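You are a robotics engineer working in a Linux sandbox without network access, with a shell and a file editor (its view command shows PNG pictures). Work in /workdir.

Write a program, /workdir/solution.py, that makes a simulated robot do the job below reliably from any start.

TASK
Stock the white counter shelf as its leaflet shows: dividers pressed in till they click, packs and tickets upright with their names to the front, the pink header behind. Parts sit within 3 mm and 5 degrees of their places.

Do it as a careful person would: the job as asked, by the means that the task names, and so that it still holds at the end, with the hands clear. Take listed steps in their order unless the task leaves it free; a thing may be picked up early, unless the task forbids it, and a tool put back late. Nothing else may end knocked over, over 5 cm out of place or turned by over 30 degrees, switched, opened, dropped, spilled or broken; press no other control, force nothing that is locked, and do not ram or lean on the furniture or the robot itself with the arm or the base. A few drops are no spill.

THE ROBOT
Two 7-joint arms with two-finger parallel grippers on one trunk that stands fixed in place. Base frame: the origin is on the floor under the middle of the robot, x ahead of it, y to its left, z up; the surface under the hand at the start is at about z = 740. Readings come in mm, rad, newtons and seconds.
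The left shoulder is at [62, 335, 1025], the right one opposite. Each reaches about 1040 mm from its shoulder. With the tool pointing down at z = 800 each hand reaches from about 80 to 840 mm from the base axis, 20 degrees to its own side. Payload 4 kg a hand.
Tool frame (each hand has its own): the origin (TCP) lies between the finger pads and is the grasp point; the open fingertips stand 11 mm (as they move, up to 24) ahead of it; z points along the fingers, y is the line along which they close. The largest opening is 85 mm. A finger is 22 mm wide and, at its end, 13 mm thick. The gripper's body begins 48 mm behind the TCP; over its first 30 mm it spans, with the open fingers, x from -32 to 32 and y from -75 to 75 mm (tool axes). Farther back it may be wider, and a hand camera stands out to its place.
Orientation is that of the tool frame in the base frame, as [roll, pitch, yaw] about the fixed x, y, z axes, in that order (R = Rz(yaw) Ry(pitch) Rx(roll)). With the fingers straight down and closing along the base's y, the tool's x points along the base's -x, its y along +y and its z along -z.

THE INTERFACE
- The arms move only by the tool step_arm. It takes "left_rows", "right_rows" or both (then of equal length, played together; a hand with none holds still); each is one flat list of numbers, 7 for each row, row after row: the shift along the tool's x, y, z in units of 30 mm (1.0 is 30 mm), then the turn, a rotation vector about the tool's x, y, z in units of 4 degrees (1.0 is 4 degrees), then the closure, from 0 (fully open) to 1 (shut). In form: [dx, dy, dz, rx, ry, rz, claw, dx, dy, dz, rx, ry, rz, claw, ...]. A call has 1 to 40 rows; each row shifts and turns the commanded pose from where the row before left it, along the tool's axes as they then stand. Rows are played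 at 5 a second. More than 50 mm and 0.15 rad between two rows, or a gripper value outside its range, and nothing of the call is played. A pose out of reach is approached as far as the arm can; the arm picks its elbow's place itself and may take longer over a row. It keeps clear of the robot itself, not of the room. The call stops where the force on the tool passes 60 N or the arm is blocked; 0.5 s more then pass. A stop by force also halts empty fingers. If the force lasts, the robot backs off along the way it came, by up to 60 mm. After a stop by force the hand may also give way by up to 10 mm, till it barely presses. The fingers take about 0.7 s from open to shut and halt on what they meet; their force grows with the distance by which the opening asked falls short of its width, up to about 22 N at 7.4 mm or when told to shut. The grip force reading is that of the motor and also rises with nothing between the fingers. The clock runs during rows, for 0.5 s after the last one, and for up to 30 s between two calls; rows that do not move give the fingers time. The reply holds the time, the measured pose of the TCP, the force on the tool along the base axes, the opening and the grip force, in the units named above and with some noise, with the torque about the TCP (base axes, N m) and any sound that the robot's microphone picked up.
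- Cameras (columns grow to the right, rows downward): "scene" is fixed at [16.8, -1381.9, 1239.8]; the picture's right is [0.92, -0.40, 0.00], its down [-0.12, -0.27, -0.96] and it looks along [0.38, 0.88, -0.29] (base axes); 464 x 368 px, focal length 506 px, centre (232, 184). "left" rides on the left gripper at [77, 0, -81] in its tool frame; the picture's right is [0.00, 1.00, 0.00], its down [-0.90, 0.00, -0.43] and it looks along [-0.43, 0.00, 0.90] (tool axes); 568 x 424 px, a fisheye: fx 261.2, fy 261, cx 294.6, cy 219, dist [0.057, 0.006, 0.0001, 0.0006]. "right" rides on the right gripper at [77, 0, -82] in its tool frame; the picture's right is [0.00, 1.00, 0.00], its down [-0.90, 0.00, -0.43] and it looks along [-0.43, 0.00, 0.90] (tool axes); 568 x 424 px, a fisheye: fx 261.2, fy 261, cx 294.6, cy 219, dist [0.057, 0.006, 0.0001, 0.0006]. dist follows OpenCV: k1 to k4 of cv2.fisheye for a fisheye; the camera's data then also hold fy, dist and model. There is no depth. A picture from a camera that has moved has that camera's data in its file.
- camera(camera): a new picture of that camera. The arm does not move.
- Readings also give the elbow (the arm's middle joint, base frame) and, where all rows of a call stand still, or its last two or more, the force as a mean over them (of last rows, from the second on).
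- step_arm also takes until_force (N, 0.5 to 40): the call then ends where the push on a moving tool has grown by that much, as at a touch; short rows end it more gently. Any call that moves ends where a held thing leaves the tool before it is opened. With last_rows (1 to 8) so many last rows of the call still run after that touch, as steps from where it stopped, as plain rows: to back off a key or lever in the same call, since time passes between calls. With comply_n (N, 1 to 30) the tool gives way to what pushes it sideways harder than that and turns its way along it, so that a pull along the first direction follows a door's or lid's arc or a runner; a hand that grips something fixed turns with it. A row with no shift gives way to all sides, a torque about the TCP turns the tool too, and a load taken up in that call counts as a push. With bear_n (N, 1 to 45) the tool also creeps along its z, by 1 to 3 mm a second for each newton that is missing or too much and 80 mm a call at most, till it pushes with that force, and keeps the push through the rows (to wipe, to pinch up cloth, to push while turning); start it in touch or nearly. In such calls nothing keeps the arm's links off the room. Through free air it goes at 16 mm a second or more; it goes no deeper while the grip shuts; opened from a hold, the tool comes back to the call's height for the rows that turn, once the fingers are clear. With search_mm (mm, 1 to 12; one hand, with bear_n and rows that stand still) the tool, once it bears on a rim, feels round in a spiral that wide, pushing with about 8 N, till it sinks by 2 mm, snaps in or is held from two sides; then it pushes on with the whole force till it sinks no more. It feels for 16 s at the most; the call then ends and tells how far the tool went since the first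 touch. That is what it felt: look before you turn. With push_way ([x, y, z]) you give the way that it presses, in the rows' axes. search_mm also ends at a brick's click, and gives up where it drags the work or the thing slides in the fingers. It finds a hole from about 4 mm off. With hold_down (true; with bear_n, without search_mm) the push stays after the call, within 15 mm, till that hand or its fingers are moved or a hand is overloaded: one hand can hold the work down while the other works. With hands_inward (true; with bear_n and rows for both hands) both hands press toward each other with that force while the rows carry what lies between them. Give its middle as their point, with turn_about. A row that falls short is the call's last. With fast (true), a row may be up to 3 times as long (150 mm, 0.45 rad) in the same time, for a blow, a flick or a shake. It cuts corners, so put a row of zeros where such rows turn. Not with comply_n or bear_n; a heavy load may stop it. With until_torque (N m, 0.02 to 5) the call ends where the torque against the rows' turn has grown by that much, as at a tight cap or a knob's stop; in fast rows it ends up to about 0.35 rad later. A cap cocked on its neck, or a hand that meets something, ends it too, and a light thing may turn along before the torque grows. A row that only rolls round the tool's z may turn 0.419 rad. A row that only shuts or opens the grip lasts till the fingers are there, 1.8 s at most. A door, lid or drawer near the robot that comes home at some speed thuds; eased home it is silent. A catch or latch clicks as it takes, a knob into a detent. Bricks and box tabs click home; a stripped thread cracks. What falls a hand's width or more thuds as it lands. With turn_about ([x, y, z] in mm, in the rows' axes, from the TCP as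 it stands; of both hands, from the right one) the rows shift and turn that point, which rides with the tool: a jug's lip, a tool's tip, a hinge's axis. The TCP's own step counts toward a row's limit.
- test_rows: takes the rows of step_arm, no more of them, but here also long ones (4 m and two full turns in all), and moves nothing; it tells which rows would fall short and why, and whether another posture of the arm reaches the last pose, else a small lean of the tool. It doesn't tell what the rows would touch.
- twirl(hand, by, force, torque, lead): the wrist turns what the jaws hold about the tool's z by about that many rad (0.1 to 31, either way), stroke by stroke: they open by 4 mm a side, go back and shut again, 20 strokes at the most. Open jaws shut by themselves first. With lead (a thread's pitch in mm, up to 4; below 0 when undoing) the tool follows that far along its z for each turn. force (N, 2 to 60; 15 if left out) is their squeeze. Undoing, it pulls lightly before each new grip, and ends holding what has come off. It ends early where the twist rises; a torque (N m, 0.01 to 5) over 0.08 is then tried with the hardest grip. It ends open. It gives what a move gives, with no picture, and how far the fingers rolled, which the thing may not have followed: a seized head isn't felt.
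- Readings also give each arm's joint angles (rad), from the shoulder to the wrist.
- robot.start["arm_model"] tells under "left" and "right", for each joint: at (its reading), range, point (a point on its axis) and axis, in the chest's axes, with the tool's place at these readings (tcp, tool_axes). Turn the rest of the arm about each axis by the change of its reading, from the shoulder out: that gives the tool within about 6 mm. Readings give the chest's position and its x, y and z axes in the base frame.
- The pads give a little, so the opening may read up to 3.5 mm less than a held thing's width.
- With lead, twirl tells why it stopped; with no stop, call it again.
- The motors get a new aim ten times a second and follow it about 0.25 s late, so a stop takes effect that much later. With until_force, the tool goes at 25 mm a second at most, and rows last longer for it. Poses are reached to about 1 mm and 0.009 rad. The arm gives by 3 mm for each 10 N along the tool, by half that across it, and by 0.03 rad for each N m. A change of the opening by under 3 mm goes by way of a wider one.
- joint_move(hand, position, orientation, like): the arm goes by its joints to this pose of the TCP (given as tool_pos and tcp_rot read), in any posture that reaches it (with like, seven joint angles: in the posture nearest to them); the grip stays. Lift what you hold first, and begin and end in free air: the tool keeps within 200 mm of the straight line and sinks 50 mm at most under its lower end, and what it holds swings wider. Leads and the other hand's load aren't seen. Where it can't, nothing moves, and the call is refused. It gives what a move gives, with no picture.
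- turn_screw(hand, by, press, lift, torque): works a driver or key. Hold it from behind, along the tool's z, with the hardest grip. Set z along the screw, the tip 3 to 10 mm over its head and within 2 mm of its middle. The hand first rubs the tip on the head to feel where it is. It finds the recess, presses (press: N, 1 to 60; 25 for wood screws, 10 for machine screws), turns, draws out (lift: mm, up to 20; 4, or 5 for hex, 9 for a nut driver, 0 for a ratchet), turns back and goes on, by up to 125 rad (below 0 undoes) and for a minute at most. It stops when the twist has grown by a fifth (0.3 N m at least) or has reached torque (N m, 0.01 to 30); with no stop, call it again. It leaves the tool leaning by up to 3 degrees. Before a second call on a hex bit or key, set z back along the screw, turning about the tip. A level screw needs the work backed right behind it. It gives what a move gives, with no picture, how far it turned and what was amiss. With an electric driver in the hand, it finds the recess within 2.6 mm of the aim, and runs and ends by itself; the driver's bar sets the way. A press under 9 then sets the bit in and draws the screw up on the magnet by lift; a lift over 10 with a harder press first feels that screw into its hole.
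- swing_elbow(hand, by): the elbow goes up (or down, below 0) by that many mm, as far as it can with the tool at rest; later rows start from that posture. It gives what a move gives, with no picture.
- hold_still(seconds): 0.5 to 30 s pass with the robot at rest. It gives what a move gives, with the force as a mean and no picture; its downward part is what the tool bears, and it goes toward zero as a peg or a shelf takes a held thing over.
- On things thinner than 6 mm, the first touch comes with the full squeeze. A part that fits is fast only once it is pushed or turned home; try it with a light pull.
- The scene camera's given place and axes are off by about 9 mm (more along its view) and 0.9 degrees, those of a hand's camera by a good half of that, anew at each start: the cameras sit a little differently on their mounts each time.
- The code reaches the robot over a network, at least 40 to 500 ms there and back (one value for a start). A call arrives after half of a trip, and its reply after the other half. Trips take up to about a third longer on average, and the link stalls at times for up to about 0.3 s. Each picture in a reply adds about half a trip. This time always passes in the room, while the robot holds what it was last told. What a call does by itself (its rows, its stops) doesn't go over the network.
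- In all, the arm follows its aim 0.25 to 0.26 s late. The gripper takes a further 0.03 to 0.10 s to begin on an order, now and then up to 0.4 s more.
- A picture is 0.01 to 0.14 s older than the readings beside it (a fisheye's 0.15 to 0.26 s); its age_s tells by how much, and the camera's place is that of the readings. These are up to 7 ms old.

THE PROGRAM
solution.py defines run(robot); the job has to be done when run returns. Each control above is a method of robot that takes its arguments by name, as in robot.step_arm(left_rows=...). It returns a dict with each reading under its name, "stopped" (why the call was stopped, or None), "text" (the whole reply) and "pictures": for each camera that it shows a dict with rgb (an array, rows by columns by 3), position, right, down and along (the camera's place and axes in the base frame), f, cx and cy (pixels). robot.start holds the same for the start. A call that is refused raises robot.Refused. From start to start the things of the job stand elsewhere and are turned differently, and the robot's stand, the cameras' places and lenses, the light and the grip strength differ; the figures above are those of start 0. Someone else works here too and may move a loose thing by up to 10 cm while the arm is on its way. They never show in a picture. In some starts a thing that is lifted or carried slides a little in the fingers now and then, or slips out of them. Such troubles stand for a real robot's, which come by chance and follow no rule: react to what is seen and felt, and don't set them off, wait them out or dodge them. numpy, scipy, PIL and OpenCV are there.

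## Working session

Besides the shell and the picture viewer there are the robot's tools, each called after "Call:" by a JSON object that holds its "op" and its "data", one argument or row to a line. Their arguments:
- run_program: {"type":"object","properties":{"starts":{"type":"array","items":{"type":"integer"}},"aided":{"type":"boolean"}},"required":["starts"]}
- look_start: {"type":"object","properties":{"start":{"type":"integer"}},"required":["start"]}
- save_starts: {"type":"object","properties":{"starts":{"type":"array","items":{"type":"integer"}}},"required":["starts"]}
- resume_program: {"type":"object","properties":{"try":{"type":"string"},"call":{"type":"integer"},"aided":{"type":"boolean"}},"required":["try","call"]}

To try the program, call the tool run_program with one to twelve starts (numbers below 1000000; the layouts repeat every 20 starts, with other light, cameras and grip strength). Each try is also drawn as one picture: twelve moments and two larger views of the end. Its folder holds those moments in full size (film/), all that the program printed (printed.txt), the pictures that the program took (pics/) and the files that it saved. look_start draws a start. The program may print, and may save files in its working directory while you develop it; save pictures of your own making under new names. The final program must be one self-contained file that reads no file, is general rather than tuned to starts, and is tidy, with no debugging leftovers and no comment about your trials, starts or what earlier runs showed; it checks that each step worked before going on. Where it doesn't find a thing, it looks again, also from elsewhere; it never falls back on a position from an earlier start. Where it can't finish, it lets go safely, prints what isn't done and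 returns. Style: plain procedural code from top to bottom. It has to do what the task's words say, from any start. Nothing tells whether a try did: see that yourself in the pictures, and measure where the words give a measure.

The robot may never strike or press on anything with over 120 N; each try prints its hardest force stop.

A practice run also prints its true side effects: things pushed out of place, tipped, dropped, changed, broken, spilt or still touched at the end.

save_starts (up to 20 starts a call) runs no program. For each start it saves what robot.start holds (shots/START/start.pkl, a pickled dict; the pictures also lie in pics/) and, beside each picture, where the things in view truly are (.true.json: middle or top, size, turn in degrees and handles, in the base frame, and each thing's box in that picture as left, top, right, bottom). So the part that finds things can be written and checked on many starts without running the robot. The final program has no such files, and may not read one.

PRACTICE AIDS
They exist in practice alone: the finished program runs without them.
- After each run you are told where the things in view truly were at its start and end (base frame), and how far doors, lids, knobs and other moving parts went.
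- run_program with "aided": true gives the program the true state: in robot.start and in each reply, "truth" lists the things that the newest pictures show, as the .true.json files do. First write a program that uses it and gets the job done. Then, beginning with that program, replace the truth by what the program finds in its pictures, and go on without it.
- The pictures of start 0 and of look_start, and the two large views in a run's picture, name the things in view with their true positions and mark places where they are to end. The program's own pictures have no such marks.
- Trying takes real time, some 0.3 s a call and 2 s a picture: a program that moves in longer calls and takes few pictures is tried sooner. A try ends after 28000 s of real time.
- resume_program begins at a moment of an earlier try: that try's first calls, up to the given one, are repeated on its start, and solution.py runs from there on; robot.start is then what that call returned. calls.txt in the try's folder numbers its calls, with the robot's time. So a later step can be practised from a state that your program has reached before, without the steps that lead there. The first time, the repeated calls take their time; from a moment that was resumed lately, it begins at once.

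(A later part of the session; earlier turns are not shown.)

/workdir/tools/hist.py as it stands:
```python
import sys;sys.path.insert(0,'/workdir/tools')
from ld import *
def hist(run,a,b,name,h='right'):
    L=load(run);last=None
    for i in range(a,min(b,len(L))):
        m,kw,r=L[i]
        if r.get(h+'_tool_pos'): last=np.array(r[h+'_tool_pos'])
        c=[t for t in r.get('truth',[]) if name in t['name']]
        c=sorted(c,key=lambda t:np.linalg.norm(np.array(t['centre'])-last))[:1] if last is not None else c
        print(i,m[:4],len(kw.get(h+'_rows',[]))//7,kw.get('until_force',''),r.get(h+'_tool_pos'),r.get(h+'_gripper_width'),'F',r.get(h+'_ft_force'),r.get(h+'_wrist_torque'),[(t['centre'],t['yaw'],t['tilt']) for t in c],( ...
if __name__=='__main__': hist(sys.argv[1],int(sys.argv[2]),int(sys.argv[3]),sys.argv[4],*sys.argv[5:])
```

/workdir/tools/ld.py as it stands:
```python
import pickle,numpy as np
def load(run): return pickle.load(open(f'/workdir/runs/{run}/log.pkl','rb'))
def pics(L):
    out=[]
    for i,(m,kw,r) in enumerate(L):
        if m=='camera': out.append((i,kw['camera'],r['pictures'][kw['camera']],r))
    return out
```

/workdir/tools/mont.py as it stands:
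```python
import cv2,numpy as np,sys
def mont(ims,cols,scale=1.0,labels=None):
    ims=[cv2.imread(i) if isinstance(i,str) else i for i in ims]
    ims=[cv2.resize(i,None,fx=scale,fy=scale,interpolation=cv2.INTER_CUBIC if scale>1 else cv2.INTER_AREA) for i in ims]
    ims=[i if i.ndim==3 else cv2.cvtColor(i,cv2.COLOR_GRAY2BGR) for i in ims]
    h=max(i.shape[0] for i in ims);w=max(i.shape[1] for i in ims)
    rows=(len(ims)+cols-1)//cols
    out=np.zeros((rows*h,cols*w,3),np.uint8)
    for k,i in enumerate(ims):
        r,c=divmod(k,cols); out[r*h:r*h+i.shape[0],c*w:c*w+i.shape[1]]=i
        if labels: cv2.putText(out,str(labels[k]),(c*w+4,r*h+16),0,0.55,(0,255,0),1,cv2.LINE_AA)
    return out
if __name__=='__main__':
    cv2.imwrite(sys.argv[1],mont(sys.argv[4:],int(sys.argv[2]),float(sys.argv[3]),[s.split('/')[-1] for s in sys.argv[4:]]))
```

```bash
cd /workdir; cut -c1-170 runs/014_start7/notes.txt | grep -v route
```

```text
[11] shelf left [480.64, -108.6] -89.9 0.92 [-0.27, 1.81, -4.39] [6.97, -8.76, 3.77]
[11] leaflet 69.4
[30] shelf right [483.34, -108.62] -89.53 0.93 [-2.39, 3.81, 1.33] [-3.94, -7.57, 1.21]
[58] found white pack [397.28, -396.07] 141.06 0.91 0.96
[58] found yellow pack [353.25, 163.13] 91.45 0.95 0.72
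[58] found blue pack [537.8, 193.5] -71.88 0.92 0.81
[58] found black pack [451.93, 273.93] 90.25 0.72 0.71
[58] found white pack [637.47, 262.36] -108.14 0.89 0.85
[58] found yellow pack [549.44, -498.28] 97.96 0.89 0.79
[58] found blue pack [430.38, -512.0] 72.56 0.87 0.9
[58] found black pack [593.51, -382.4] -115.07 0.61 0.79
[58] found divider [289.18, -278.78] 88.02 0.83 0.54
[58] found divider [307.82, -188.69] 102.34 0.79 0.64
[58] found divider [287.23, -133.72] 79.19 0.66 0.78
[58] found pink header [292.35, -425.9] -90.02 0.87 0.96
[58] found white ticket [284.67, 46.4] -89.71 0.58 0.55
[58] found yellow ticket [287.61, 196.73] -90.08 0.73 0.95
[58] found blue ticket [284.78, -26.74] -89.83 0.67 0.41
[58] found black ticket [286.89, 121.74] -90.75 0.65 0.7
[64] found blue ticket [284.67, -26.47] -89.8 0.67 0.49
[67] hover divider [0.34, 0.51, 0.0] -0.16 0.97 T[0.5, 0.1, 0.0] y-0 t0
[82] mouth divider 0 0 5.3 [-0.48, -0.12, 5.3] T[0.6, 0.1, 5.0] y1 t0
[83]    >>  ['heard: snap']
[83] home divider 0.0 ['', '', '', 'snap'] T[0.6, 0.1, 0.0] y-0 t0
[89] shelf check [-0.04, 0.35] 0.02 0.87
[89] inspect divider [0.91, -2.17, -1.6] [2.51, -0.28, 0.7] [0.85, 0.86, 0.54, 0.84] TRUE T[0.6, 0.1, 0.0] y-0 t0
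[92] hover divider [0.23, 1.84, 0.0] 0.38 0.6 T[-0.5, 0.5, 1.5] y-2 t0
[102]    >>  ['heard: pop']
[110] mouth divider 0 0 0.54 [-0.54, -0.06, 0.54] T[0.6, 1.1, 2.0] y-0 t2
[111]    >>  ['heard: snap']
[111] home divider -1.96 ['', '', 'snap'] T[0.6, 0.1, 0.0] y1 t0
[117] shelf check [0.13, 0.53] 0.01 0.84
[117] inspect divider [0.86, -2.4, -1.64] [2.54, -0.36, 0.68] [0.85, 0.83, 0.6, 0.84] TRUE T[0.6, 0.1, 0.0] y1 t0
[120] hover divider [0.02, 2.47, 0.0] 0.3 0.58 T[-0.2, 0.1, 1.5] y-0 t0
[129]    >>  ['heard: pop']
[136] mouth divider 0 0 29.23 [-0.18, -0.24, 29.23] T[0.6, 1.1, 31.0] y1 t3
[143] mouth divider 0 1 28.63 [-0.0, 0.14, 28.63] T[-0.4, 0.1, 30.0] y-0 t2
[152] mouth divider 1.2 0 12.93 [0.05, 0.44, 12.93] T[-0.4, 0.1, 14.0] y1 t2
[153]    >> stopped in row 20 (right hand): the force on the tool changed by as much as was asked; the ['heard: snap']
[154] home divider -1.87 ['', '', '', 'snap', ''] T[0.6, 0.1, 0.0] y1 t0
[160] shelf check [0.13, 0.47] 0.05 0.87
[160] inspect divider [0.64, -2.44, -1.56] [2.35, -0.28, 0.63] [0.82, 0.81, 0.62, 0.81] TRUE T[0.6, 0.1, 0.0] y1 t0
[163] hover divider [0.13, 2.08, 0.0] 0.02 0.78 T[-0.1, 0.5, 1.4] y-0 t0
[173]    >>  ['heard: pop']
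[177] mouth divider 0 0 1.03 [-0.6, -0.0, 1.03] T[0.6, 1.1, 3.0] y-0 t3
[178]    >> stopped in row 8 (right hand): the force on the tool changed by as much as was asked; the  ['heard: snap']
[179] home divider -1.87 ['', '', 'snap', ''] T[0.6, 0.1, 0.0] y-0 t0
[185] shelf check [0.19, 0.46] 0.08 0.84
[185] inspect divider [0.7, -2.54, -1.62] [2.34, -0.24, 0.65] [0.83, 0.82, 0.56, 0.82] TRUE T[0.6, 0.1, 0.0] y-0 t0
[194] again divider [483.78, -207.86, 766.0] 89.99 0.69 0.38
[194] MISHAP the divider was not found
[197] hover divider [0.28, 1.26, 0.0] -0.16 0.97 T[0.4, -0.9, 0.0] y-0 t0
[216]    >> stopped in row 7 (right hand): the force on the tool changed by as much as was asked; the  ['heard: snap']
[217] mouth divider 0 0 -0.1 [-0.71, -1.01, -0.1] T[0.6, 0.3, 0.0] y1 t0
[218] home divider -0.1 ['', '', 'snap', '', ''] T[0.6, 0.3, 0.0] y1 t0
[219]    >>  ['heard: pop']
[224] shelf check [-0.14, 0.56] 0.03 0.88
[224] inspect divider [0.79, -2.62, -1.83] [2.83, -0.5, 0.7] [0.84, 0.85, 0.67, 0.85] TRUE T[0.6, -0.7, 0.0] y-0 t0
[227] hover divider [-0.5, 1.16, 0.0] -0.37 0.64 T[0.4, 0.9, 1.7] y-1 t0
[234]    >>  ['heard: snap']
[235]    >>  ['heard: pop']
[238] mouth divider 0 0 0.68 [-0.49, 0.54, 0.68] T[0.6, 1.3, 3.0] y-0 t3
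[239]    >>  ['heard: snap']
[239] home divider -2.52 ['', '', 'snap'] T[0.6, 0.3, 0.0] y1 t0
[245] shelf check [-0.18, 0.41] 0.05 0.88
[245] inspect divider [0.94, -2.21, -1.37] [2.36, -0.42, 0.73] [0.84, 0.84, 0.57, 0.83] TRUE T[0.6, 0.3, 0.0] y1 t0
[248] hover divider [0.21, 1.27, 0.0] 0.57 0.8 T[-0.5, 1.3, 1.3] y-1 t0
[252]    >>  ['heard: pop']
[260] mouth divider 0 0 0.67 [-0.74, 0.64, 0.67] T[0.6, 0.3, 2.0] y1 t2
[261]    >>  ['heard: snap']
[261] home divider -1.43 ['', '', 'snap'] T[0.6, 0.3, 0.0] y-0 t0
[267] shelf check [-0.06, 0.61] 0.05 0.87
[267] inspect divider [0.41, -2.59, -1.03] [2.03, -0.23, 0.35] [0.78, 0.77, 0.56, 0.77] TRUE T[0.6, 0.3, 0.0] y-0 t0
[270] hover divider [0.69, 2.55, 0.0] 0.76 0.72 T[-0.4, 0.4, 0.9] y-2 t0
[278]    >>  ['heard: pop']
[285] mouth divider 0 0 29.44 [-0.06, -0.58, 29.44] T[-0.4, 0.3, 31.0] y-0 t2
[292] mouth divider 0 1 28.54 [-0.61, -0.35, 28.54] T[0.6, 0.3, 30.0] y-0 t2
[301] mouth divider 1.2 0 0.64 [-0.4, -0.28, 0.64] T[0.6, 0.3, 2.0] y1 t2
[302]    >>  ['heard: snap']
[302] home divider -1.06 ['', '', '', 'snap'] T[0.6, 0.3, 0.0] y1 t1
[308] shelf check [-0.05, 0.66] 0.08 0.89
[308] inspect divider [-0.12, -3.14, 0.28] [-0.37, 0.09, -0.12] [0.78, 0.83, 0.62, 0.83] TRUE T[0.6, 0.3, 0.0] y1 t0
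[317] again divider [485.29, -113.4, 766.0] 86.91 0.55 0.24
[317] MISHAP the divider was not found
[321] hover divider [0.86, 0.16, 0.0] -0.13 0.88 T[81.0, -192.1, 11.0] y2 t0
[332] set down True [-0.63, -0.08, -0.2] T[76.9, -176.8, 11.0] y2 t0
[338] hover divider [-0.79, 2.69, 0.0] 0.01 0.98 T[77.5, -179.8, 10.0] y2 t0
[352] mouth divider 0 0 1.14 [-0.86, 0.31, 1.3] T[-95.4, 0.3, 0.0] y1 t0
[353]    >> stopped in row 9 (right hand): the force on the tool changed by as much as was asked; the  ['heard: snap']
[354] home divider 0.24 ['', '', 'snap', ''] T[-95.4, 0.3, 0.0] y1 t0
[360] shelf check [-0.22, 0.77] 0.09 0.88
[360] inspect divider [0.55, -2.84, -0.71] [1.26, -0.05, 0.33] [0.75, 0.74, 0.55, 0.79] TRUE T[-95.4, 0.3, 0.0] y1 t0
[363] hover divider [-0.34, 3.75, 0.0] -0.34 0.82 T[-95.6, -0.6, 0.7] y1 t0
[369]    >>  ['heard: pop']
[376] mouth divider 0 0 29.18 [-0.2, -0.41, 29.17] T[-95.4, 0.3, 0.0] y1 t0
[383] mouth divider 0 1 29.68 [0.02, 1.0, 29.68] T[-95.4, -0.7, 0.0] y-0 t0
[389] mouth divider 1.2 0 0.48 [-0.4, 0.91, 0.48] T[-95.4, -0.7, 0.0] y-0 t0
[390]    >>  ['heard: snap']
[390] home divider -0.62 ['', '', '', 'snap'] T[-95.4, -0.7, 0.0] y-0 t0
[396] shelf check [-0.25, 1.51] -0.17 0.89
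[396] inspect divider [1.05, -3.73, -1.08] [2.11, -0.38, 0.46] [0.6, 0.82, 0.55, 0.79] TRUE T[-95.4, -0.7, 0.0] y-0 t0
[399] hover divider [-0.29, 1.92, -0.0] -0.16 0.55 T[-96.1, 1.7, 1.6] y-1 t0
[410]    >>  ['heard: pop']
[417] mouth divider 0 0 1.17 [-0.48, 1.02, 1.17] T[-95.4, -0.7, 0.0] y-0 t0
[418]    >>  ['heard: snap']
[418] home divider -1.53 ['', '', 'snap'] T[-95.4, -0.7, 0.0] y-0 t0
[424] shelf check [-0.17, 1.56] -0.18 0.9
[424] inspect divider [0.3, -4.22, 0.02] [0.31, -0.11, -0.16] [0.56, 0.78, 0.57, 0.77] TRUE T[-95.4, -0.7, 0.0] y-0 t0
[433] again divider [485.46, -8.39, 766.0] 93.12 0.53 0.29
[433] MISHAP the divider was not found
[436] hover white pack [-0.24, -0.22, 0.0] 0.07 0.82 T[1.1, -0.4, 0.2] y-0 t0
[449] held white pack [-1.81, 0.0, 3.66] [0.0, 0.89, 0.0] [0.71, 0.66, 0.66, 0.61] T[-1.1, 0.1, 3.2] y0 t1
[459] set down True [-0.22, 0.6, -3.12] T[-1.4, 0.9, 0.2] y1 t0
[465] pushed white pack [-0.02, -0.21, 0.94] T[-0.4, -0.2, 0.2] y-0 t0
[470] shelf check [-0.13, 1.4] -0.16 0.95
[470] inspect white pack [-0.21, 0.14, 0.31] [0.56, -0.04, -0.3] [0.78, 0.4, 0.55, 0.41] TRUE T[-0.4, -0.2, 0.2] y-0 t0
[473] hover yellow pack [-0.03, -2.33, 0.0] -0.27 0.76 T[-0.2, 0.6, 0.2] y1 t0
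[486] held yellow pack [0.98, 0.0, 0.31] [0.0, 1.2, 0.0] [0.68, 0.68, 0.55, 0.43] T[-1.0, 0.4, 0.9] y-0 t0
[495] set down True [-0.79, -0.38, 0.28] T[-1.4, 0.1, 0.2] y-0 t1
[501] pushed yellow pack [-0.71, -0.1, 0.44] T[-1.4, 0.1, 0.2] y-0 t0
[506] shelf check [-0.01, 1.23] -0.18 0.95
[506] inspect yellow pack [-0.72, -0.92, 1.41] [0.57, 0.06, 0.2] [0.79, 0.53, 0.5, 0.37] TRUE T[-1.4, 0.1, 0.2] y-0 t0
[509] hover black pack [-0.15, -0.13, 0.0] 0.36 0.72 T[0.0, -0.5, 0.2] y-0 t0
[521] held black pack [-0.78, 0.0, 0.4] [0.0, -0.82, 0.0] [0.71, 0.63, 0.64, 0.47] T[-1.0, 0.4, 0.9] y-0 t0
[534] set down True [-0.12, 0.04, 0.11] T[-1.4, 0.5, 0.2] y1 t1
[540] pushed black pack [0.75, 0.41, 0.3] T[-1.4, 0.5, 0.2] y1 t0
[545] shelf check [0.05, 1.38] -0.17 0.9
[545] inspect black pack [0.09, 1.64, 0.55] [1.21, 0.47, 0.54] [0.67, 0.39, 0.68, 0.37] TRUE T[-1.4, 0.5, 0.2] y1 t0
[549] hover blue pack [-0.23, -0.12, 0.0] 0.23 0.91 T[1.1, 0.8, 0.2] y-1 t0
[562] held blue pack [-0.97, -0.01, 4.26] [-0.0, -0.3, -0.0] [0.61, 0.73, 0.62, 0.59] T[0.1, -0.2, 2.5] y0 t0
[573] set down True [0.28, 0.52, -2.77] T[-0.4, 0.3, 0.2] y1 t0
[579] pushed blue pack [0.58, 0.1, 0.34] T[-0.4, 0.3, 0.2] y-0 t0
[584] shelf check [0.08, 1.41] -0.22 0.95
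[584] inspect blue pack [0.18, -0.03, -0.31] [-0.3, -0.01, -0.55] [0.89, 0.52, 0.57, 0.36] TRUE T[-0.4, 0.3, 0.2] y-0 t0
[588] hover yellow pack [-0.46, -0.05, 0.0] 0.39 0.82 T[0.8, 0.4, 0.2] y-0 t0
[598] held yellow pack [-1.24, 0.0, -1.0] [0.0, -0.68, -0.0] [0.65, 0.64, 0.63, 0.33] T[-0.2, -0.1, -1.4] y-0 t0
[610] set down True [-1.17, -0.28, 1.5] T[-0.9, 0.1, 0.2] y-0 t1
[616] pushed yellow pack [-0.69, 0.2, -0.6] T[-1.9, 0.1, 0.2] y1 t0
[621] shelf check [-0.04, 1.32] -0.1 0.87
[621] inspect yellow pack [-0.77, -0.49, 1.29] [0.54, -0.43, -0.13] [0.8, 0.49, 0.54, 0.52] TRUE T[-1.9, 0.1, 0.2] y1 t0
[624] hover blue pack [0.57, 2.52, 0.0] 0.34 0.88 T[-1.3, 0.0, 0.2] y-0 t0
[633] MISHAP the right hand fell short
[634] MISHAP the right hand fell short
[637] held blue pack [0.49, 0.0, -7.1] [-0.0, -1.99, 0.0] [0.4, 0.32, 0.18, 0.23] T[-0.8, -0.5, 11.0] y-0 t1
[641] set down False [-0.18, 0.02, -5.3] T[-1.9, 0.3, 13.2] y-0 t1
[641] MISHAP the blue pack does not stand where it should
[644] held blue pack [0.75, 0.0, -9.91] [0.0, -1.65, 0.0] [0.65, 0.33, 0.24, 0.23] T[-0.1, 0.2, 8.1] y-0 t1
[652] set down False [-0.12, 1.1, -5.93] T[-0.9, 1.3, 2.2] y1 t2
[652] MISHAP the blue pack does not stand where it should
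[655] held blue pack [-0.1, 0.0, -1.58] [-0.0, 0.08, -0.0] [0.61, 0.65, 0.35, 0.36] T[-0.5, -0.3, 7.0] y0 t2
[664] set down False [-0.69, -0.12, -4.05] T[-0.9, 0.3, 2.2] y1 t2
[664] MISHAP the blue pack does not stand where it should
[667] held blue pack [-0.14, 0.0, -0.15] [0.0, 0.19, 0.0] [0.62, 0.62, 0.59, 0.31] T[-0.5, 0.1, 6.7] y-0 t2
[678] set down True [-0.5, 0.43, -3.95] T[-0.9, 0.3, 2.2] y1 t2
[684] pushed blue pack [-1.04, 0.72, 0.74] T[0.1, 0.3, 0.2] y1 t0
[689] shelf check [0.08, 1.32] -0.16 0.88
[689] inspect blue pack [0.86, 0.76, -0.46] [-0.28, -0.31, -0.18] [0.86, 0.32, 0.87, 0.42] TRUE T[0.1, 0.3, 0.2] y1 t0
[693] hover black pack [-0.2, -0.04, 0.0] 0.23 0.76 T[1.3, -1.0, 0.2] y1 t0
[705] held black pack [-1.16, 0.0, 3.04] [-0.0, -0.78, -0.0] [0.63, 0.64, 0.63, 0.6] T[2.6, -0.1, 2.8] y0 t0
[712] set down True [-0.01, -0.0, -2.74] T[2.1, 0.3, 0.2] y1 t1
[718] hover black pack [2.16, -1.53, -0.0] 0.5 0.74 T[0.7, 1.1, 0.3] y-1 t0
[729] held black pack [0.45, 0.0, 0.06] [0.0, 1.02, -0.0] [0.69, 0.7, 0.57, 0.35] T[-0.0, 0.7, 0.6] y-1 t0
[740] set down True [0.14, 0.32, 0.43] T[0.1, 0.5, 0.2] y1 t1
[746] pushed black pack [-0.62, 0.92, -0.96] T[0.2, 0.5, 0.2] y1 t0
[751] shelf check [-0.12, 1.17] -0.19 0.84
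[751] inspect black pack [0.04, 1.94, -0.32] [0.9, -0.27, -0.01] [0.74, 0.38, 0.75, 0.4] TRUE T[0.2, 0.5, 0.2] y1 t0
[755] hover white pack [-1.66, -0.35, 0.0] -0.49 0.89 T[-0.4, 1.3, 0.2] y1 t0
[767] held white pack [0.87, -0.0, -0.45] [0.0, -0.41, -0.0] [0.22, 0.21, 0.24, 0.19] T[0.7, -0.4, -2.0] y0 t0
[774] set down True [0.17, 0.42, 0.9] T[-0.2, 0.5, 0.2] y0 t0
[780] hover white pack [-0.11, 0.41, 0.0] 0.0 0.79 T[-0.3, -0.3, 0.3] y0 t0
[788] held white pack [-0.58, -0.0, 1.89] [0.0, 0.99, 0.0] [0.65, 0.67, 0.64, 0.62] T[-1.4, 0.2, 2.1] y0 t0
[800] set down True [-0.66, -0.32, -1.47] T[-1.9, -0.1, 0.2] y1 t1
[806] pushed white pack [1.16, 0.77, -1.18] T[-1.9, 0.9, 0.2] y1 t0
[811] shelf check [0.0, 1.23] -0.17 0.81
[811] inspect white pack [-1.02, 1.18, 0.22] [0.71, -0.09, -0.1] [0.77, 0.39, 0.77, 0.53] TRUE T[-1.9, 0.9, 0.2] y1 t0
[814] hover blue ticket [1.85, 2.44, 0.0] 0.08 1.0 T[-1.3, -0.1, 0.0] y-0 t0
[826] held blue ticket [-0.7, -0.0, 1.05] [-0.0, -2.52, 0.0] [0.51, 0.0, 0.43, 0.43] T[0.2, 0.9, 0.9] y-0 t1
[834] mouth blue ticket 0 0 -0.62 [-0.63, -0.11, -0.63] T[-0.2, 0.3, 0.0] y-0 t3
[835] home blue ticket -0.42 ['', '', '', ''] T[-1.2, 0.3, 0.0] y-0 t3
[841] shelf check [-0.1, 1.52] -0.15 0.84
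[841] inspect blue ticket [0.09, 1.24, 0.81] [-0.63, -0.08, -0.27] [0.91, 0.82, 0.91, 0.59] TRUE T[-1.2, 1.3, 0.0] y-0 t0
[844] hover white ticket [-0.73, 2.64, 0.0] -0.25 1.0 T[0.1, -0.3, 0.0] y-0 t0
[854] held white ticket [0.79, -0.0, 2.65] [0.0, 1.95, 0.0] [0.0, 0.82, 0.45, 0.0] T[-0.0, -1.9, 2.5] y-0 t0
[858] mouth white ticket 0 0 8.61 [0.65, -0.15, 8.63] T[0.8, -1.2, 11.0] y1 t2
[859] home white ticket 8.61 ['', '', ''] T[0.8, -1.2, 11.0] y1 t2
[861] held white ticket [-0.14, -0.0, 0.79] [-0.0, -0.08, -0.0] [0.39, 0.41, 0.41, 0.0] T[-0.4, -1.0, 3.4] y0 t2
[868] mouth white ticket 0 1 8.51 [-0.49, 0.8, 8.54] T[-0.2, -0.2, 11.0] y-0 t1
[869] home white ticket 8.41 ['', '', ''] T[-0.2, -0.2, 11.0] y-0 t2
[871] held white ticket [0.65, 0.0, 0.35] [0.0, 2.15, -0.0] [0.84, 0.84, 0.0, 0.0] T[-0.3, -1.2, 2.7] y-0 t2
[874] mouth white ticket 1.2 0 8.3 [1.81, 0.2, 8.31] T[1.7, -2.2, 11.0] y-0 t4
[875] home white ticket 8.3 ['', '', ''] T[1.8, -1.2, 11.0] y-0 t4
[877] held white ticket [-0.1, 0.0, 0.24] [-0.0, -0.07, 0.0] [0.37, 0.0, 0.0, 0.0] T[-0.4, -1.5, 2.7] y-0 t4
[884] mouth white ticket -1.2 0 8.3 [-2.19, 0.63, 8.31] T[-2.2, -1.1, 11.0] y-0 t4
[885] home white ticket 8.3 ['', '', ''] T[-2.2, -1.1, 11.0] y-0 t4
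[887] held white ticket [-0.37, -0.0, 0.28] [-0.0, -2.04, 0.0] [0.84, 0.0, 0.0, 0.0] T[0.4, -1.8, 2.7] y-0 t4
[894] mouth white ticket 0 -1 7.97 [0.4, -1.13, 7.97] T[-0.3, -2.2, 11.0] y-0 t2
[896] home white ticket 7.97 ['', '', '', ''] T[-0.3, -3.2, 11.0] y-0 t2
[902] shelf check [-0.23, 1.47] -0.19 0.77
[902] inspect white ticket [-0.26, -9.96, 0.15] [0.73, -0.06, 0.02] [0.7, 0.71, 0.24, 0.75] TRUE T[-0.5, -26.2, -28.0] y1 t90
[905] hover white ticket [-0.0, -0.0, 0.0] -0.0 0.0 T[-0.2, -16.6, -27.9] y1 t90
[905] MISHAP the white ticket is not where it was
[914] again white ticket [393.22, 36.52, 766.0] 0.09 0.5 0.16
[914] MISHAP the white ticket was not found
[917] hover black ticket [-0.48, 0.87, 0.0] 0.92 0.98 T[-0.8, -0.8, 0.0] y-0 t0
[928] held black ticket [-0.02, 0.0, -0.46] [-0.0, 0.01, 0.0] [0.38, 0.33, 0.39, 0.39] T[0.1, -0.6, -0.2] y0 t0
[937] mouth black ticket 0 0 0.1 [-0.62, 1.46, 0.1] T[-0.2, 0.5, 0.0] y1 t0
[938] home black ticket -0.0 ['', '', '', '', ''] T[-0.2, 0.5, 0.0] y1 t0
[944] shelf check [0.3, 1.51] -0.22 0.7
[944] inspect black ticket [1.21, 0.52, -1.87] [1.55, -0.21, -0.73] [0.85, 0.8, 0.85, 0.62] TRUE T[-0.2, 0.5, 0.0] y-0 t0
[947] hover black ticket [0.0, 0.0, 0.0] 0.0 0.0 T[-1.4, -0.0, 1.9] y0 t0
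[947] MISHAP the black ticket is not where it was
[956] again black ticket [409.89, -253.83, 766.0] 89.93 0.49 0.67
[956] MISHAP no hand can take the black ticket
[959] hover yellow ticket [-0.75, -0.16, 0.0] 0.06 1.0 T[-0.5, -0.4, 0.0] y0 t0
[971] held yellow ticket [1.69, 0.01, 4.75] [0.0, 4.66, -0.0] [0.26, 0.35, 0.78, 0.36] T[-0.7, -1.1, 3.8] y0 t0
[976] mouth yellow ticket 0 0 7.2 [-0.31, 0.4, 7.19] T[-0.2, -0.9, 11.0] y1 t5
[977] home yellow ticket 7.2 ['', '', ''] T[-0.2, -0.9, 11.0] y1 t5
[983] shelf check [-0.33, 1.55] -0.09 0.82
[983] inspect yellow ticket [1.73, -5.86, 0.88] [-1.13, 0.06, 0.07] [0.3, 0.31, 0.28, 0.54] TRUE T[-1.1, 12.1, 4.0] y-0 t40
[986] hover yellow ticket [0.0, 0.0, 0.0] 0.0 0.0 T[-2.9, 17.9, 3.5] y-1 t40
[986] MISHAP the yellow ticket is not where it was
[995] again yellow ticket [417.05, -60.76, 766.0] 93.01 0.73 0.37
[995] MISHAP the yellow ticket was not found
[995] MISHAP no hand can take the pink header
[1000] END real 2860.19 cpu 148.36 sim 2528.9
```

```bash
cd /workdir && python - <<'E'
import sys;sys.path.insert(0,'/workdir/tools')
from ld import *
import collections,os,glob
L=load('014_start7')
c=collections.Counter((m,tuple(r.get('pictures',{}))) for m,kw,r in L); print(c)
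print(sum(len(kw.get('right_rows',kw.get('left_rows',[])))//7 for m,kw,r in L))
for d in sorted(glob.glob('runs/01[1-4]*')):
    fs=sorted(glob.glob(d+'/pics/*.png'),key=os.path.getmtime)
    print(d,len(fs),os.path.getmtime(d+'/notes.txt')-os.path.getmtime(d+'/solution.py'), os.path.getmtime(fs[-1])-os.path.getmtime(fs[0]))
E
grep -h END runs/014*/notes.txt; nproc; ls -la --time-style=full-iso runs/013_start7 runs/014_start7 | cut -c30-
```

```text
Counter({('step_arm', ()): 846, ('camera', ('right',)): 139, ('camera', ('left',)): 13, ('joint_move', ()): 2, ('start', ('scene', 'right', 'left')): 1})
9028
runs/011_start0 12 325.86033153533936 0.0
runs/011_start1 12 327.6447379589081 0.0
runs/011_start10 12 306.5184473991394 0.0
runs/011_start11 12 308.51285457611084 0.0
runs/011_start2 12 326.54274797439575 0.0
runs/011_start3 12 347.3731355667114 0.0
runs/011_start4 12 364.8003599643707 0.0
runs/011_start5 12 332.4205355644226 0.0
runs/011_start6 12 320.69321060180664 0.0
runs/011_start7 12 357.8500647544861 0.0
runs/011_start8 12 282.6124737262726 0.0
runs/011_start9 12 301.2288749217987 0.0
runs/012_start0 39 234.64301538467407 0.0
runs/013_start7 111 1474.2129664421082 0.0
runs/014_start1 154 3026.554402589798 0.0
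runs/014_start3 154 2911.046802043915 0.0
runs/014_start6 152 2588.2093806266785 0.0
runs/014_start7 155 2863.2986977100372 0.0
[1004] END real 3023.55 cpu 316.27 sim 2456.2
[929] END real 2907.43 cpu 218.35 sim 2492.6
[926] END real 2585.0 cpu 149.63 sim 2189.1
[1000] END real 2860.19 cpu 148.36 sim 2528.9
2


 4096 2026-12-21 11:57:51.110002628 +0000 .
 4096 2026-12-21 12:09:30.402026728 +0000 ..
10285 1970-01-01 00:00:00.000000000 +0000 calls.txt
 4096 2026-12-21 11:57:51.002002624 +0000 film
21462 1970-01-01 00:00:00.000000000 +0000 film.png
80084 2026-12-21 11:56:44.418000329 +0000 log.pkl
11359 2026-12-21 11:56:44.425046299 +0000 notes.txt
12288 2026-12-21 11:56:08.774329043 +0000 pics
  882 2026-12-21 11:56:44.310000325 +0000 printed.txt
52795 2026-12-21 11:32:10.212079864 +0000 solution.py



  4096 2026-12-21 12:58:53.606128853 +0000 .
  4096 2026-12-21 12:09:30.402026728 +0000 ..
 21161 1970-01-01 00:00:00.000000000 +0000 calls.txt
  4096 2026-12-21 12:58:53.334128844 +0000 film
376433 1970-01-01 00:00:00.000000000 +0000 film.png
486667 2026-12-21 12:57:13.598125406 +0000 log.pkl
 17879 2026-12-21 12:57:13.619856897 +0000 notes.txt
 12288 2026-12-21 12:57:09.731992157 +0000 pics
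   321 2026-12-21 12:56:57.682124858 +0000 printed.txt
 56442 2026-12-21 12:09:30.321159190 +0000 solution.py
```

```bash
cd /workdir && for s in 6 3 1; do echo == $s; grep -E "found|MISHAP|again|DROP|shelf (l|r)|leaflet|REFUS" runs/014_start$s/notes.txt | cut -c1-110; done; python tools/hist.py 014_start7 630 637 'blue travel'; grep route runs/014_start7/notes.txt | sed -n 18,26p
```

```text
== 6
[11] shelf left [612.72, -96.94] -87.82 0.94 [-0.47, 1.86, 1.98] [2.53, 1.11, -3.66]
[11] leaflet 103.09
[30] shelf right [613.09, -97.47] -88.11 0.96 [-0.02, -1.09, 3.02] [4.09, -4.92, 3.94]
[58] found white pack [501.13, -383.23] -38.78 0.89 0.84
[58] found yellow pack [526.33, 186.61] -64.03 0.91 0.66
[58] found blue pack [614.51, 198.31] -93.7 0.91 0.87
[58] found black pack [545.23, 313.59] 114.62 0.72 0.74
[58] found white pack [676.35, 326.3] -116.1 0.8 0.88
[58] found yellow pack [684.37, -508.95] 76.88 0.81 0.79
[58] found blue pack [494.49, -389.71] -39.73 0.88 0.28
[58] found black pack [624.38, -372.62] -70.16 0.71 0.75
[58] found divider [448.9, -191.16] 77.95 0.77 0.79
[58] found divider [429.74, -265.58] 58.07 0.62 0.81
[58] found divider [438.87, -128.4] 70.39 0.61 0.82
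[58] found pink header [392.34, -424.91] -89.97 0.82 0.99
[58] found white ticket [387.05, 46.92] -89.95 0.3 0.89
[58] found yellow ticket [387.05, 197.18] -90.32 0.5 0.94
[58] found blue ticket [384.41, -25.79] -89.12 0.54 0.53
[58] found black ticket [384.24, 47.32] -89.96 0.58 0.71
[83] found blue pack [566.74, -515.97] -90.85 0.88 0.85
[83] found white ticket [384.34, 48.87] -89.97 0.27 0.9
[89] found white ticket [387.02, 47.03] -90.06 0.36 0.93
[316] again divider [610.66, -1.33, 766.0] 94.95 0.52 0.31
[316] MISHAP the divider was not found
[521] MISHAP the blue pack is not where it was
[530] again blue pack [450.85, 153.39, 775.75] -93.65 0.88 0.8
== 3
[11] shelf left [574.92, -142.25] -88.94 0.97 [-1.01, -0.62, 7.44] [4.93, 1.83, -7.22]
[11] leaflet 194.77
[30] shelf right [576.38, -143.5] -88.91 0.96 [-1.93, -4.23, 11.19] [-4.91, 5.02, -8.64]
[58] found white pack [478.95, -413.88] -105.32 0.92 0.85
[58] found yellow pack [396.55, 118.35] -88.12 0.88 0.81
[58] found blue pack [599.44, -523.88] -94.08 0.95 0.91
[58] found black pack [473.2, 278.77] -134.4 0.73 0.8
[58] found white pack [714.26, -346.35] -0.87 0.44 0.31
[58] found yellow pack [701.38, -479.35] 78.74 0.79 0.73
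[58] found blue pack [529.55, 148.61] -57.69 0.95 0.88
[58] found black pack [622.27, -405.51] 104.5 0.59 0.8
[58] found divider [392.33, -307.81] 91.86 0.86 0.79
[58] found divider [401.89, -254.22] 79.12 0.83 0.75
[58] found divider [352.13, -184.05] 88.34 0.72 0.72
[58] found pink header [342.03, -475.44] -89.99 0.82 0.98
[58] found white ticket [336.52, -2.85] -89.85 0.46 0.92
[58] found yellow ticket [336.36, 147.12] -90.23 0.65 0.95
[58] found blue ticket [333.82, -74.39] -89.79 0.58 0.64
[58] found black ticket [336.27, 71.98] -89.76 0.68 0.72
[76] found white pack [755.79, 427.85] -178.26 0.47 0.35
[94] found white pack [709.24, 428.18] -0.44 0.46 0.39
[169] MISHAP the part slipped out of the fingers
[169] DROPPED divider [580.81, -240.48, 868.53] NOW [579.0, -239.0, 778.0] yaw -89.0 tilt 0
[178] again divider [578.42, -241.4, 766.0] 93.76 0.62 0.43
[178] MISHAP the divider was not found
[341] again divider [582.05, -243.07, 766.0] 88.87 0.68 0.31
[341] MISHAP the divider was not found
[492] again divider [575.06, -47.5, 766.0] 94.1 0.57 0.31
[492] MISHAP the divider was not found
[600] MISHAP no hand can take the yellow pack
[765] MISHAP the blue ticket is not where it was
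[774] again blue ticket [336.92, -77.94, 766.0] 90.22 0.59 0.91
[865] MISHAP the black ticket is not where it was
[874] again black ticket [504.37, -289.62, 766.0] 91.05 0.59 0.69
[874] MISHAP no hand can take the black ticket
== 1
[11] shelf left [504.24, -93.1] -89.97 0.93 [-2.5, 6.52, 0.44] [-3.69, -1.95, 7.45]
[11] leaflet 137.0
[30] shelf right [505.17, -94.96] -89.84 0.87 [2.98, -0.71, 4.66] [-6.82, -0.9, 3.84]
[58] found white pack [393.96, -350.67] -95.79 0.92 0.85
[58] found yellow pack [615.92, -473.31] -108.36 0.91 0.78
[58] found blue pack [520.6, 169.0] -87.16 0.92 0.93
[58] found black pack [528.87, -371.16] -89.89 0.77 0.65
[58] found white pack [619.8, 263.84] -115.03 0.89 0.88
[58] found yellow pack [362.71, 121.61] -100.41 0.89 0.84
[58] found blue pack [388.5, -348.22] -95.76 0.91 0.38
[58] found black pack [443.22, 290.08] 139.45 0.7 0.79
[58] found divider [325.05, -264.06] 98.86 0.82 0.68
[58] found divider [310.74, -198.22] 79.27 0.73 0.75
[58] found divider [306.54, -113.31] 113.8 0.48 0.58
[58] found pink header [291.82, -425.32] -90.13 0.87 0.95
[58] found white ticket [286.62, 46.68] -90.02 0.65 0.95
[58] found yellow ticket [286.75, 196.81] -90.22 0.77 0.95
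[58] found blue ticket [286.6, -28.6] -89.72 0.73 0.73
[58] found black ticket [286.02, 121.92] -90.22 0.65 0.69
[76] found blue pack [388.35, -348.66] -95.67 0.89 0.47
[108] MISHAP the divider is not where it was
[117] again divider [504.44, -190.8, 766.0] 94.61 0.63 0.25
[117] MISHAP the divider was not found
[173] MISHAP the divider is not where it was
[182] again divider [508.68, -100.04, 766.0] 85.92 0.51 0.25
[182] MISHAP the divider was not found
[285] MISHAP the divider did not go in
[558] MISHAP the right hand fell short
[567] again divider [506.68, 4.0, 766.0] 95.75 0.48 0.28
[567] MISHAP the divider was not found
[609] MISHAP the white pack is not where it was
[618] again white pack [555.61, -426.09, 775.75] 91.94 0.16 0.31
[618] MISHAP the white pack was not found
[654] MISHAP no hand can take the yellow pack
[844] MISHAP no hand can take the black pack
[844] MISHAP no hand can take the white pack
[941] MISHAP the white ticket is not where it was
[950] again white ticket [289.11, 123.97, 766.0] 89.91 0.69 0.83
[953] MISHAP the white ticket is not where it was
[962] again white ticket [386.64, 50.72, 766.0] 90.27 0.7 0.33
[962] MISHAP the white ticket was not found
[965] MISHAP the black ticket is not where it was
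[974] again black ticket [286.24, 122.91, 766.0] 89.85 0.38 0.61
[974] MISHAP the black ticket was not found
[999] MISHAP no hand can take the pink header
630 step 3  [544.7, 179.3, 813.8] 61.7 F [-1.0, -0.2, 0.9] [0.03, -0.01, 0.03] [([540.0, 195.0, 776.0], -72.0, 0)]  
631 step 2  [545.1, 179.2, 814.1] 43.6 F [0.1, 0.2, 0.5] [-0.02, -0.01, 0.0] [([540.0, 195.0, 776.0], -72.0, 0)]  
632 step 40  [544.5, 177.2, 938.2] 43.6 F [0.3, -0.3, -0.7] [-0.01, 0.01, 0.0] [([540.0, 193.0, 900.0], -72.0, 0)]  
633 step 28  [524.8, -187.4, 885.9] 43.6 F [0.5, -1.8, 25.0] [-0.11, 0.18, 0.01] [([520.0, -172.0, 866.0], -72.0, 1)]  
634 step 37  [372.0, -173.8, 842.1] 43.6 F [0.0, 0.9, -1.0] [0.0, 0.03, -0.04] [([372.0, -158.0, 822.0], -90.0, 1)]  
635 step 7  [371.3, -172.3, 879.3] 43.6 F [0.4, 1.7, 0.2] [-0.03, 0.02, 0.01] [([371.0, -156.0, 860.0], -90.0, 1)]  
636 step 12  [376.7, -173.8, 853.9] 43.6 F [-0.4, 0.0, -1.3] [0.02, 0.04, 0.0] [([376.0, -157.0, 834.0], -90.0, 1)]  
[631] route blue pack [509.45, 184.96] 280.4700012207031 105.30000305175781 105.30000305175781
[633] route blue pack [377.81, -156.11] 104.8499984741211 40.0 40.0
[635] route blue pack [370.87, -157.38] 40.0 40.0 40.0
[642] route blue pack [392.43, -156.11] 75.68000030517578 40.0 40.0
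[653] route blue pack [392.43, -156.11] 75.68000030517578 40.0 40.0
[665] route blue pack [392.43, -156.11] 103.30999755859375 40.0 40.0
[703] route black pack [453.14, 273.81] 40.0 40.0 40.0
[726] route black pack [363.18, 110.82] 40.0 40.0 40.0
[765] route white pack [553.34, 229.45] 40.0 40.0 40.0
```

```bash
cd /workdir && ls runs/014_start6/pics/*.png | head -30 | tr '\n' ' ' | sed 's/runs.014_start6.pics.//g'; python - <<'E'
import sys;sys.path.insert(0,'/workdir/tools')
from lib import *
ims=[]
for run in ('014_start6','014_start1'):
    P=pics(load(run))
    for k in (22,23,24): ims.append(P[k][2]['rgb'][...,::-1].copy())
cv2.imwrite('view/a.png',mont(ims,3,0.85))
E
```

```text
000_left.png 000_right.png 000_scene.png 003_right.png 004_left.png 008_left.png 011_left.png 013_left.png 017_left.png 019_left.png 022_left.png 025_left.png 029_right.png 032_right.png 034_right.png 037_right.png 040_right.png 043_right.png 045_right.png 048_right.png 051_right.png 053_right.png 056_right.png 058_right.png 061_right.png 063_right.png 067_right.png 071_right.png 073_right.png 075_right.png 
```

View /workdir/view/a.png

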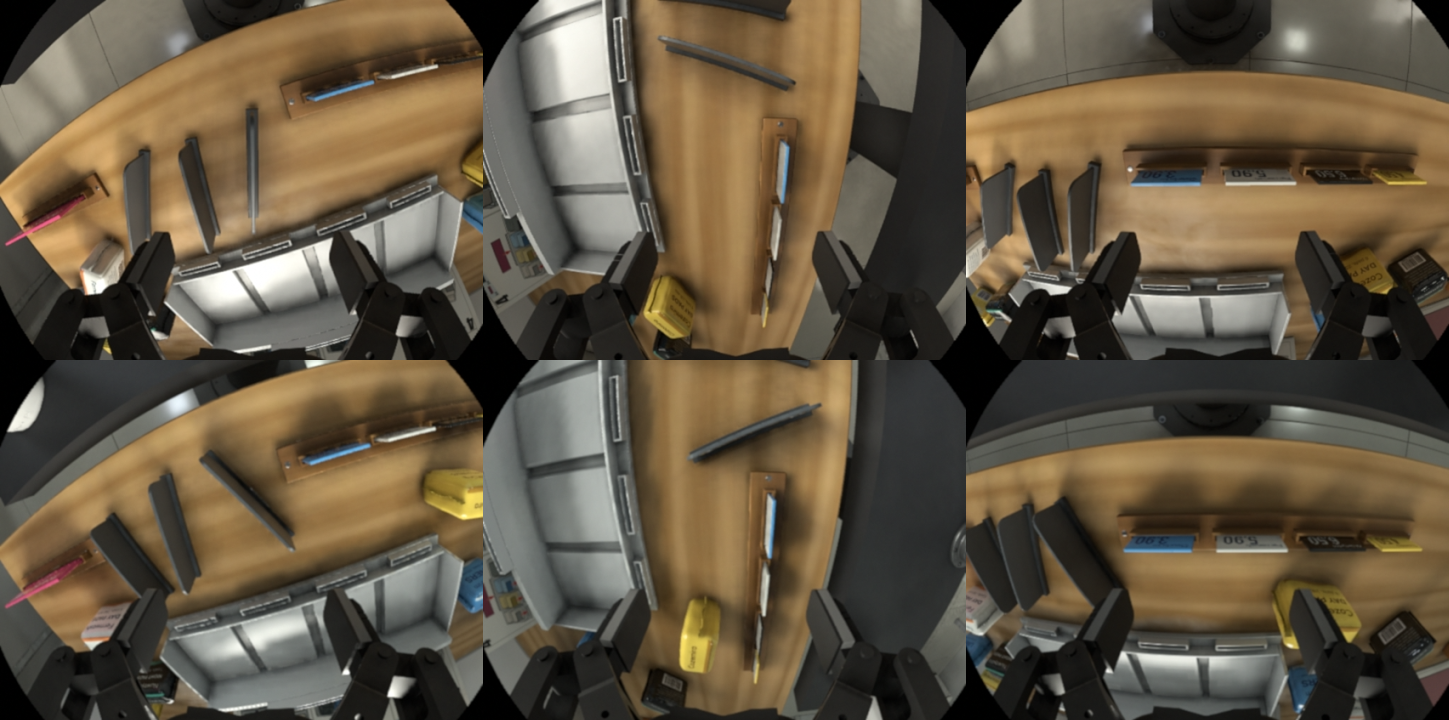

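```bash
cd /workdir && python - <<'E'
import sys;sys.path.insert(0,'/workdir/tools')
from ld import *
L=load('014_start7')
t0=0
for i,(m,kw,r) in enumerate(L):
    if 't' in r and m!='camera':
        if 470<=i<=508 or 1<=i<=30 or 58<i<84: print(i,m[:5],len(kw.get('right_rows',kw.get('left_rows',[])))//7,kw.get('until_force',''),'%.1f'%(r['t']-t0),end=' | ')
        t0=r['t']
    elif 470<=i<=508 or i<30 or 58<i<84: print(i,'CAM',end=' | ')
E
python - <<'E'
import sys;sys.path.insert(0,'/workdir/tools')
from lib import *
ims=[]
for run in ('014_start3','014_start7'):
    P=pics(load(run))
    for k in (0,1,2,3,4,7,12,13): ims.append(P[k][2]['rgb'][...,::-1].copy())
cv2.imwrite('view/a.png',mont(ims,4,0.68))
E
```

```text
1 joint 0  1.6 | 2 joint 0  2.3 | 3 CAM | 4 CAM | 5 step_ 15  5.6 | 6 step_ 15  3.8 | 7 CAM | 8 step_ 20  5.2 | 9 CAM | 10 step_ 21  5.4 | 11 CAM | 12 step_ 21  6.9 | 13 CAM | 14 step_ 17  4.5 | 15 CAM | 16 step_ 13  3.9 | 17 CAM | 18 step_ 39  9.0 | 19 CAM | 20 step_ 36  8.4 | 21 step_ 16  4.0 | 22 CAM | 23 step_ 14  4.0 | 24 CAM | 25 step_ 21  5.4 | 26 CAM | 27 step_ 21  5.5 | 28 CAM | 29 step_ 21  5.4 | 59 step_ 12  33.5 | 60 CAM | 61 step_ 11  3.4 | 62 CAM | 63 step_ 11  3.5 | 64 CAM | 65 step_ 2  5.1 | 66 step_ 36  8.0 | 67 CAM | 68 step_ 12 5 3.7 | 69 step_ 3  1.4 | 70 step_ 3  1.3 | 71 step_ 3  1.4 | 72 step_ 3  1.4 | 73 step_ 2  1.5 | 74 step_ 32  7.3 | 75 step_ 4  1.6 | 76 step_ 3  1.3 | 77 step_ 3  1.4 | 78 step_ 3  1.4 | 79 step_ 3  1.4 | 80 step_ 35 4 4.9 | 81 step_ 19 4 2.8 | 82 step_ 12 4 1.7 | 83 step_ 13 12 3.4 | 470 CAM | 471 step_ 2  4.2 | 472 step_ 20  4.8 | 473 CAM | 474 step_ 3  2.1 | 475 step_ 3  1.4 | 476 step_ 3  1.4 | 477 step_ 2  1.1 | 478 step_ 11 5 3.0 | 479 step_ 3  1.4 | 480 step_ 2  1.1 | 481 step_ 3  1.4 | 482 step_ 3  1.4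 | 483 step_ 2  2.0 | 484 step_ 40  8.9 | 485 step_ 20  4.8 | 486 CAM | 487 step_ 4  2.2 | 488 step_ 29 8 6.6 | 489 step_ 4 5 1.6 | 490 step_ 3  1.3 | 491 step_ 3  1.4 | 492 step_ 3  1.4 | 493 step_ 3  1.4 | 494 step_ 21 3 3.6 | 495 step_ 8 3 1.7 | 496 step_ 2  1.3 | 497 step_ 10  2.8 | 498 step_ 2  1.4 | 499 step_ 29  6.5 | 500 step_ 8 5 2.4 | 501 step_ 11 6 3.0 | 502 step_ 13  3.3 | 503 step_ 33  7.5 | 504 CAM | 505 step_ 12  3.6 | 506 CAM | 507 step_ 2  4.1 | 508 step_ 25  5.8 | 
```

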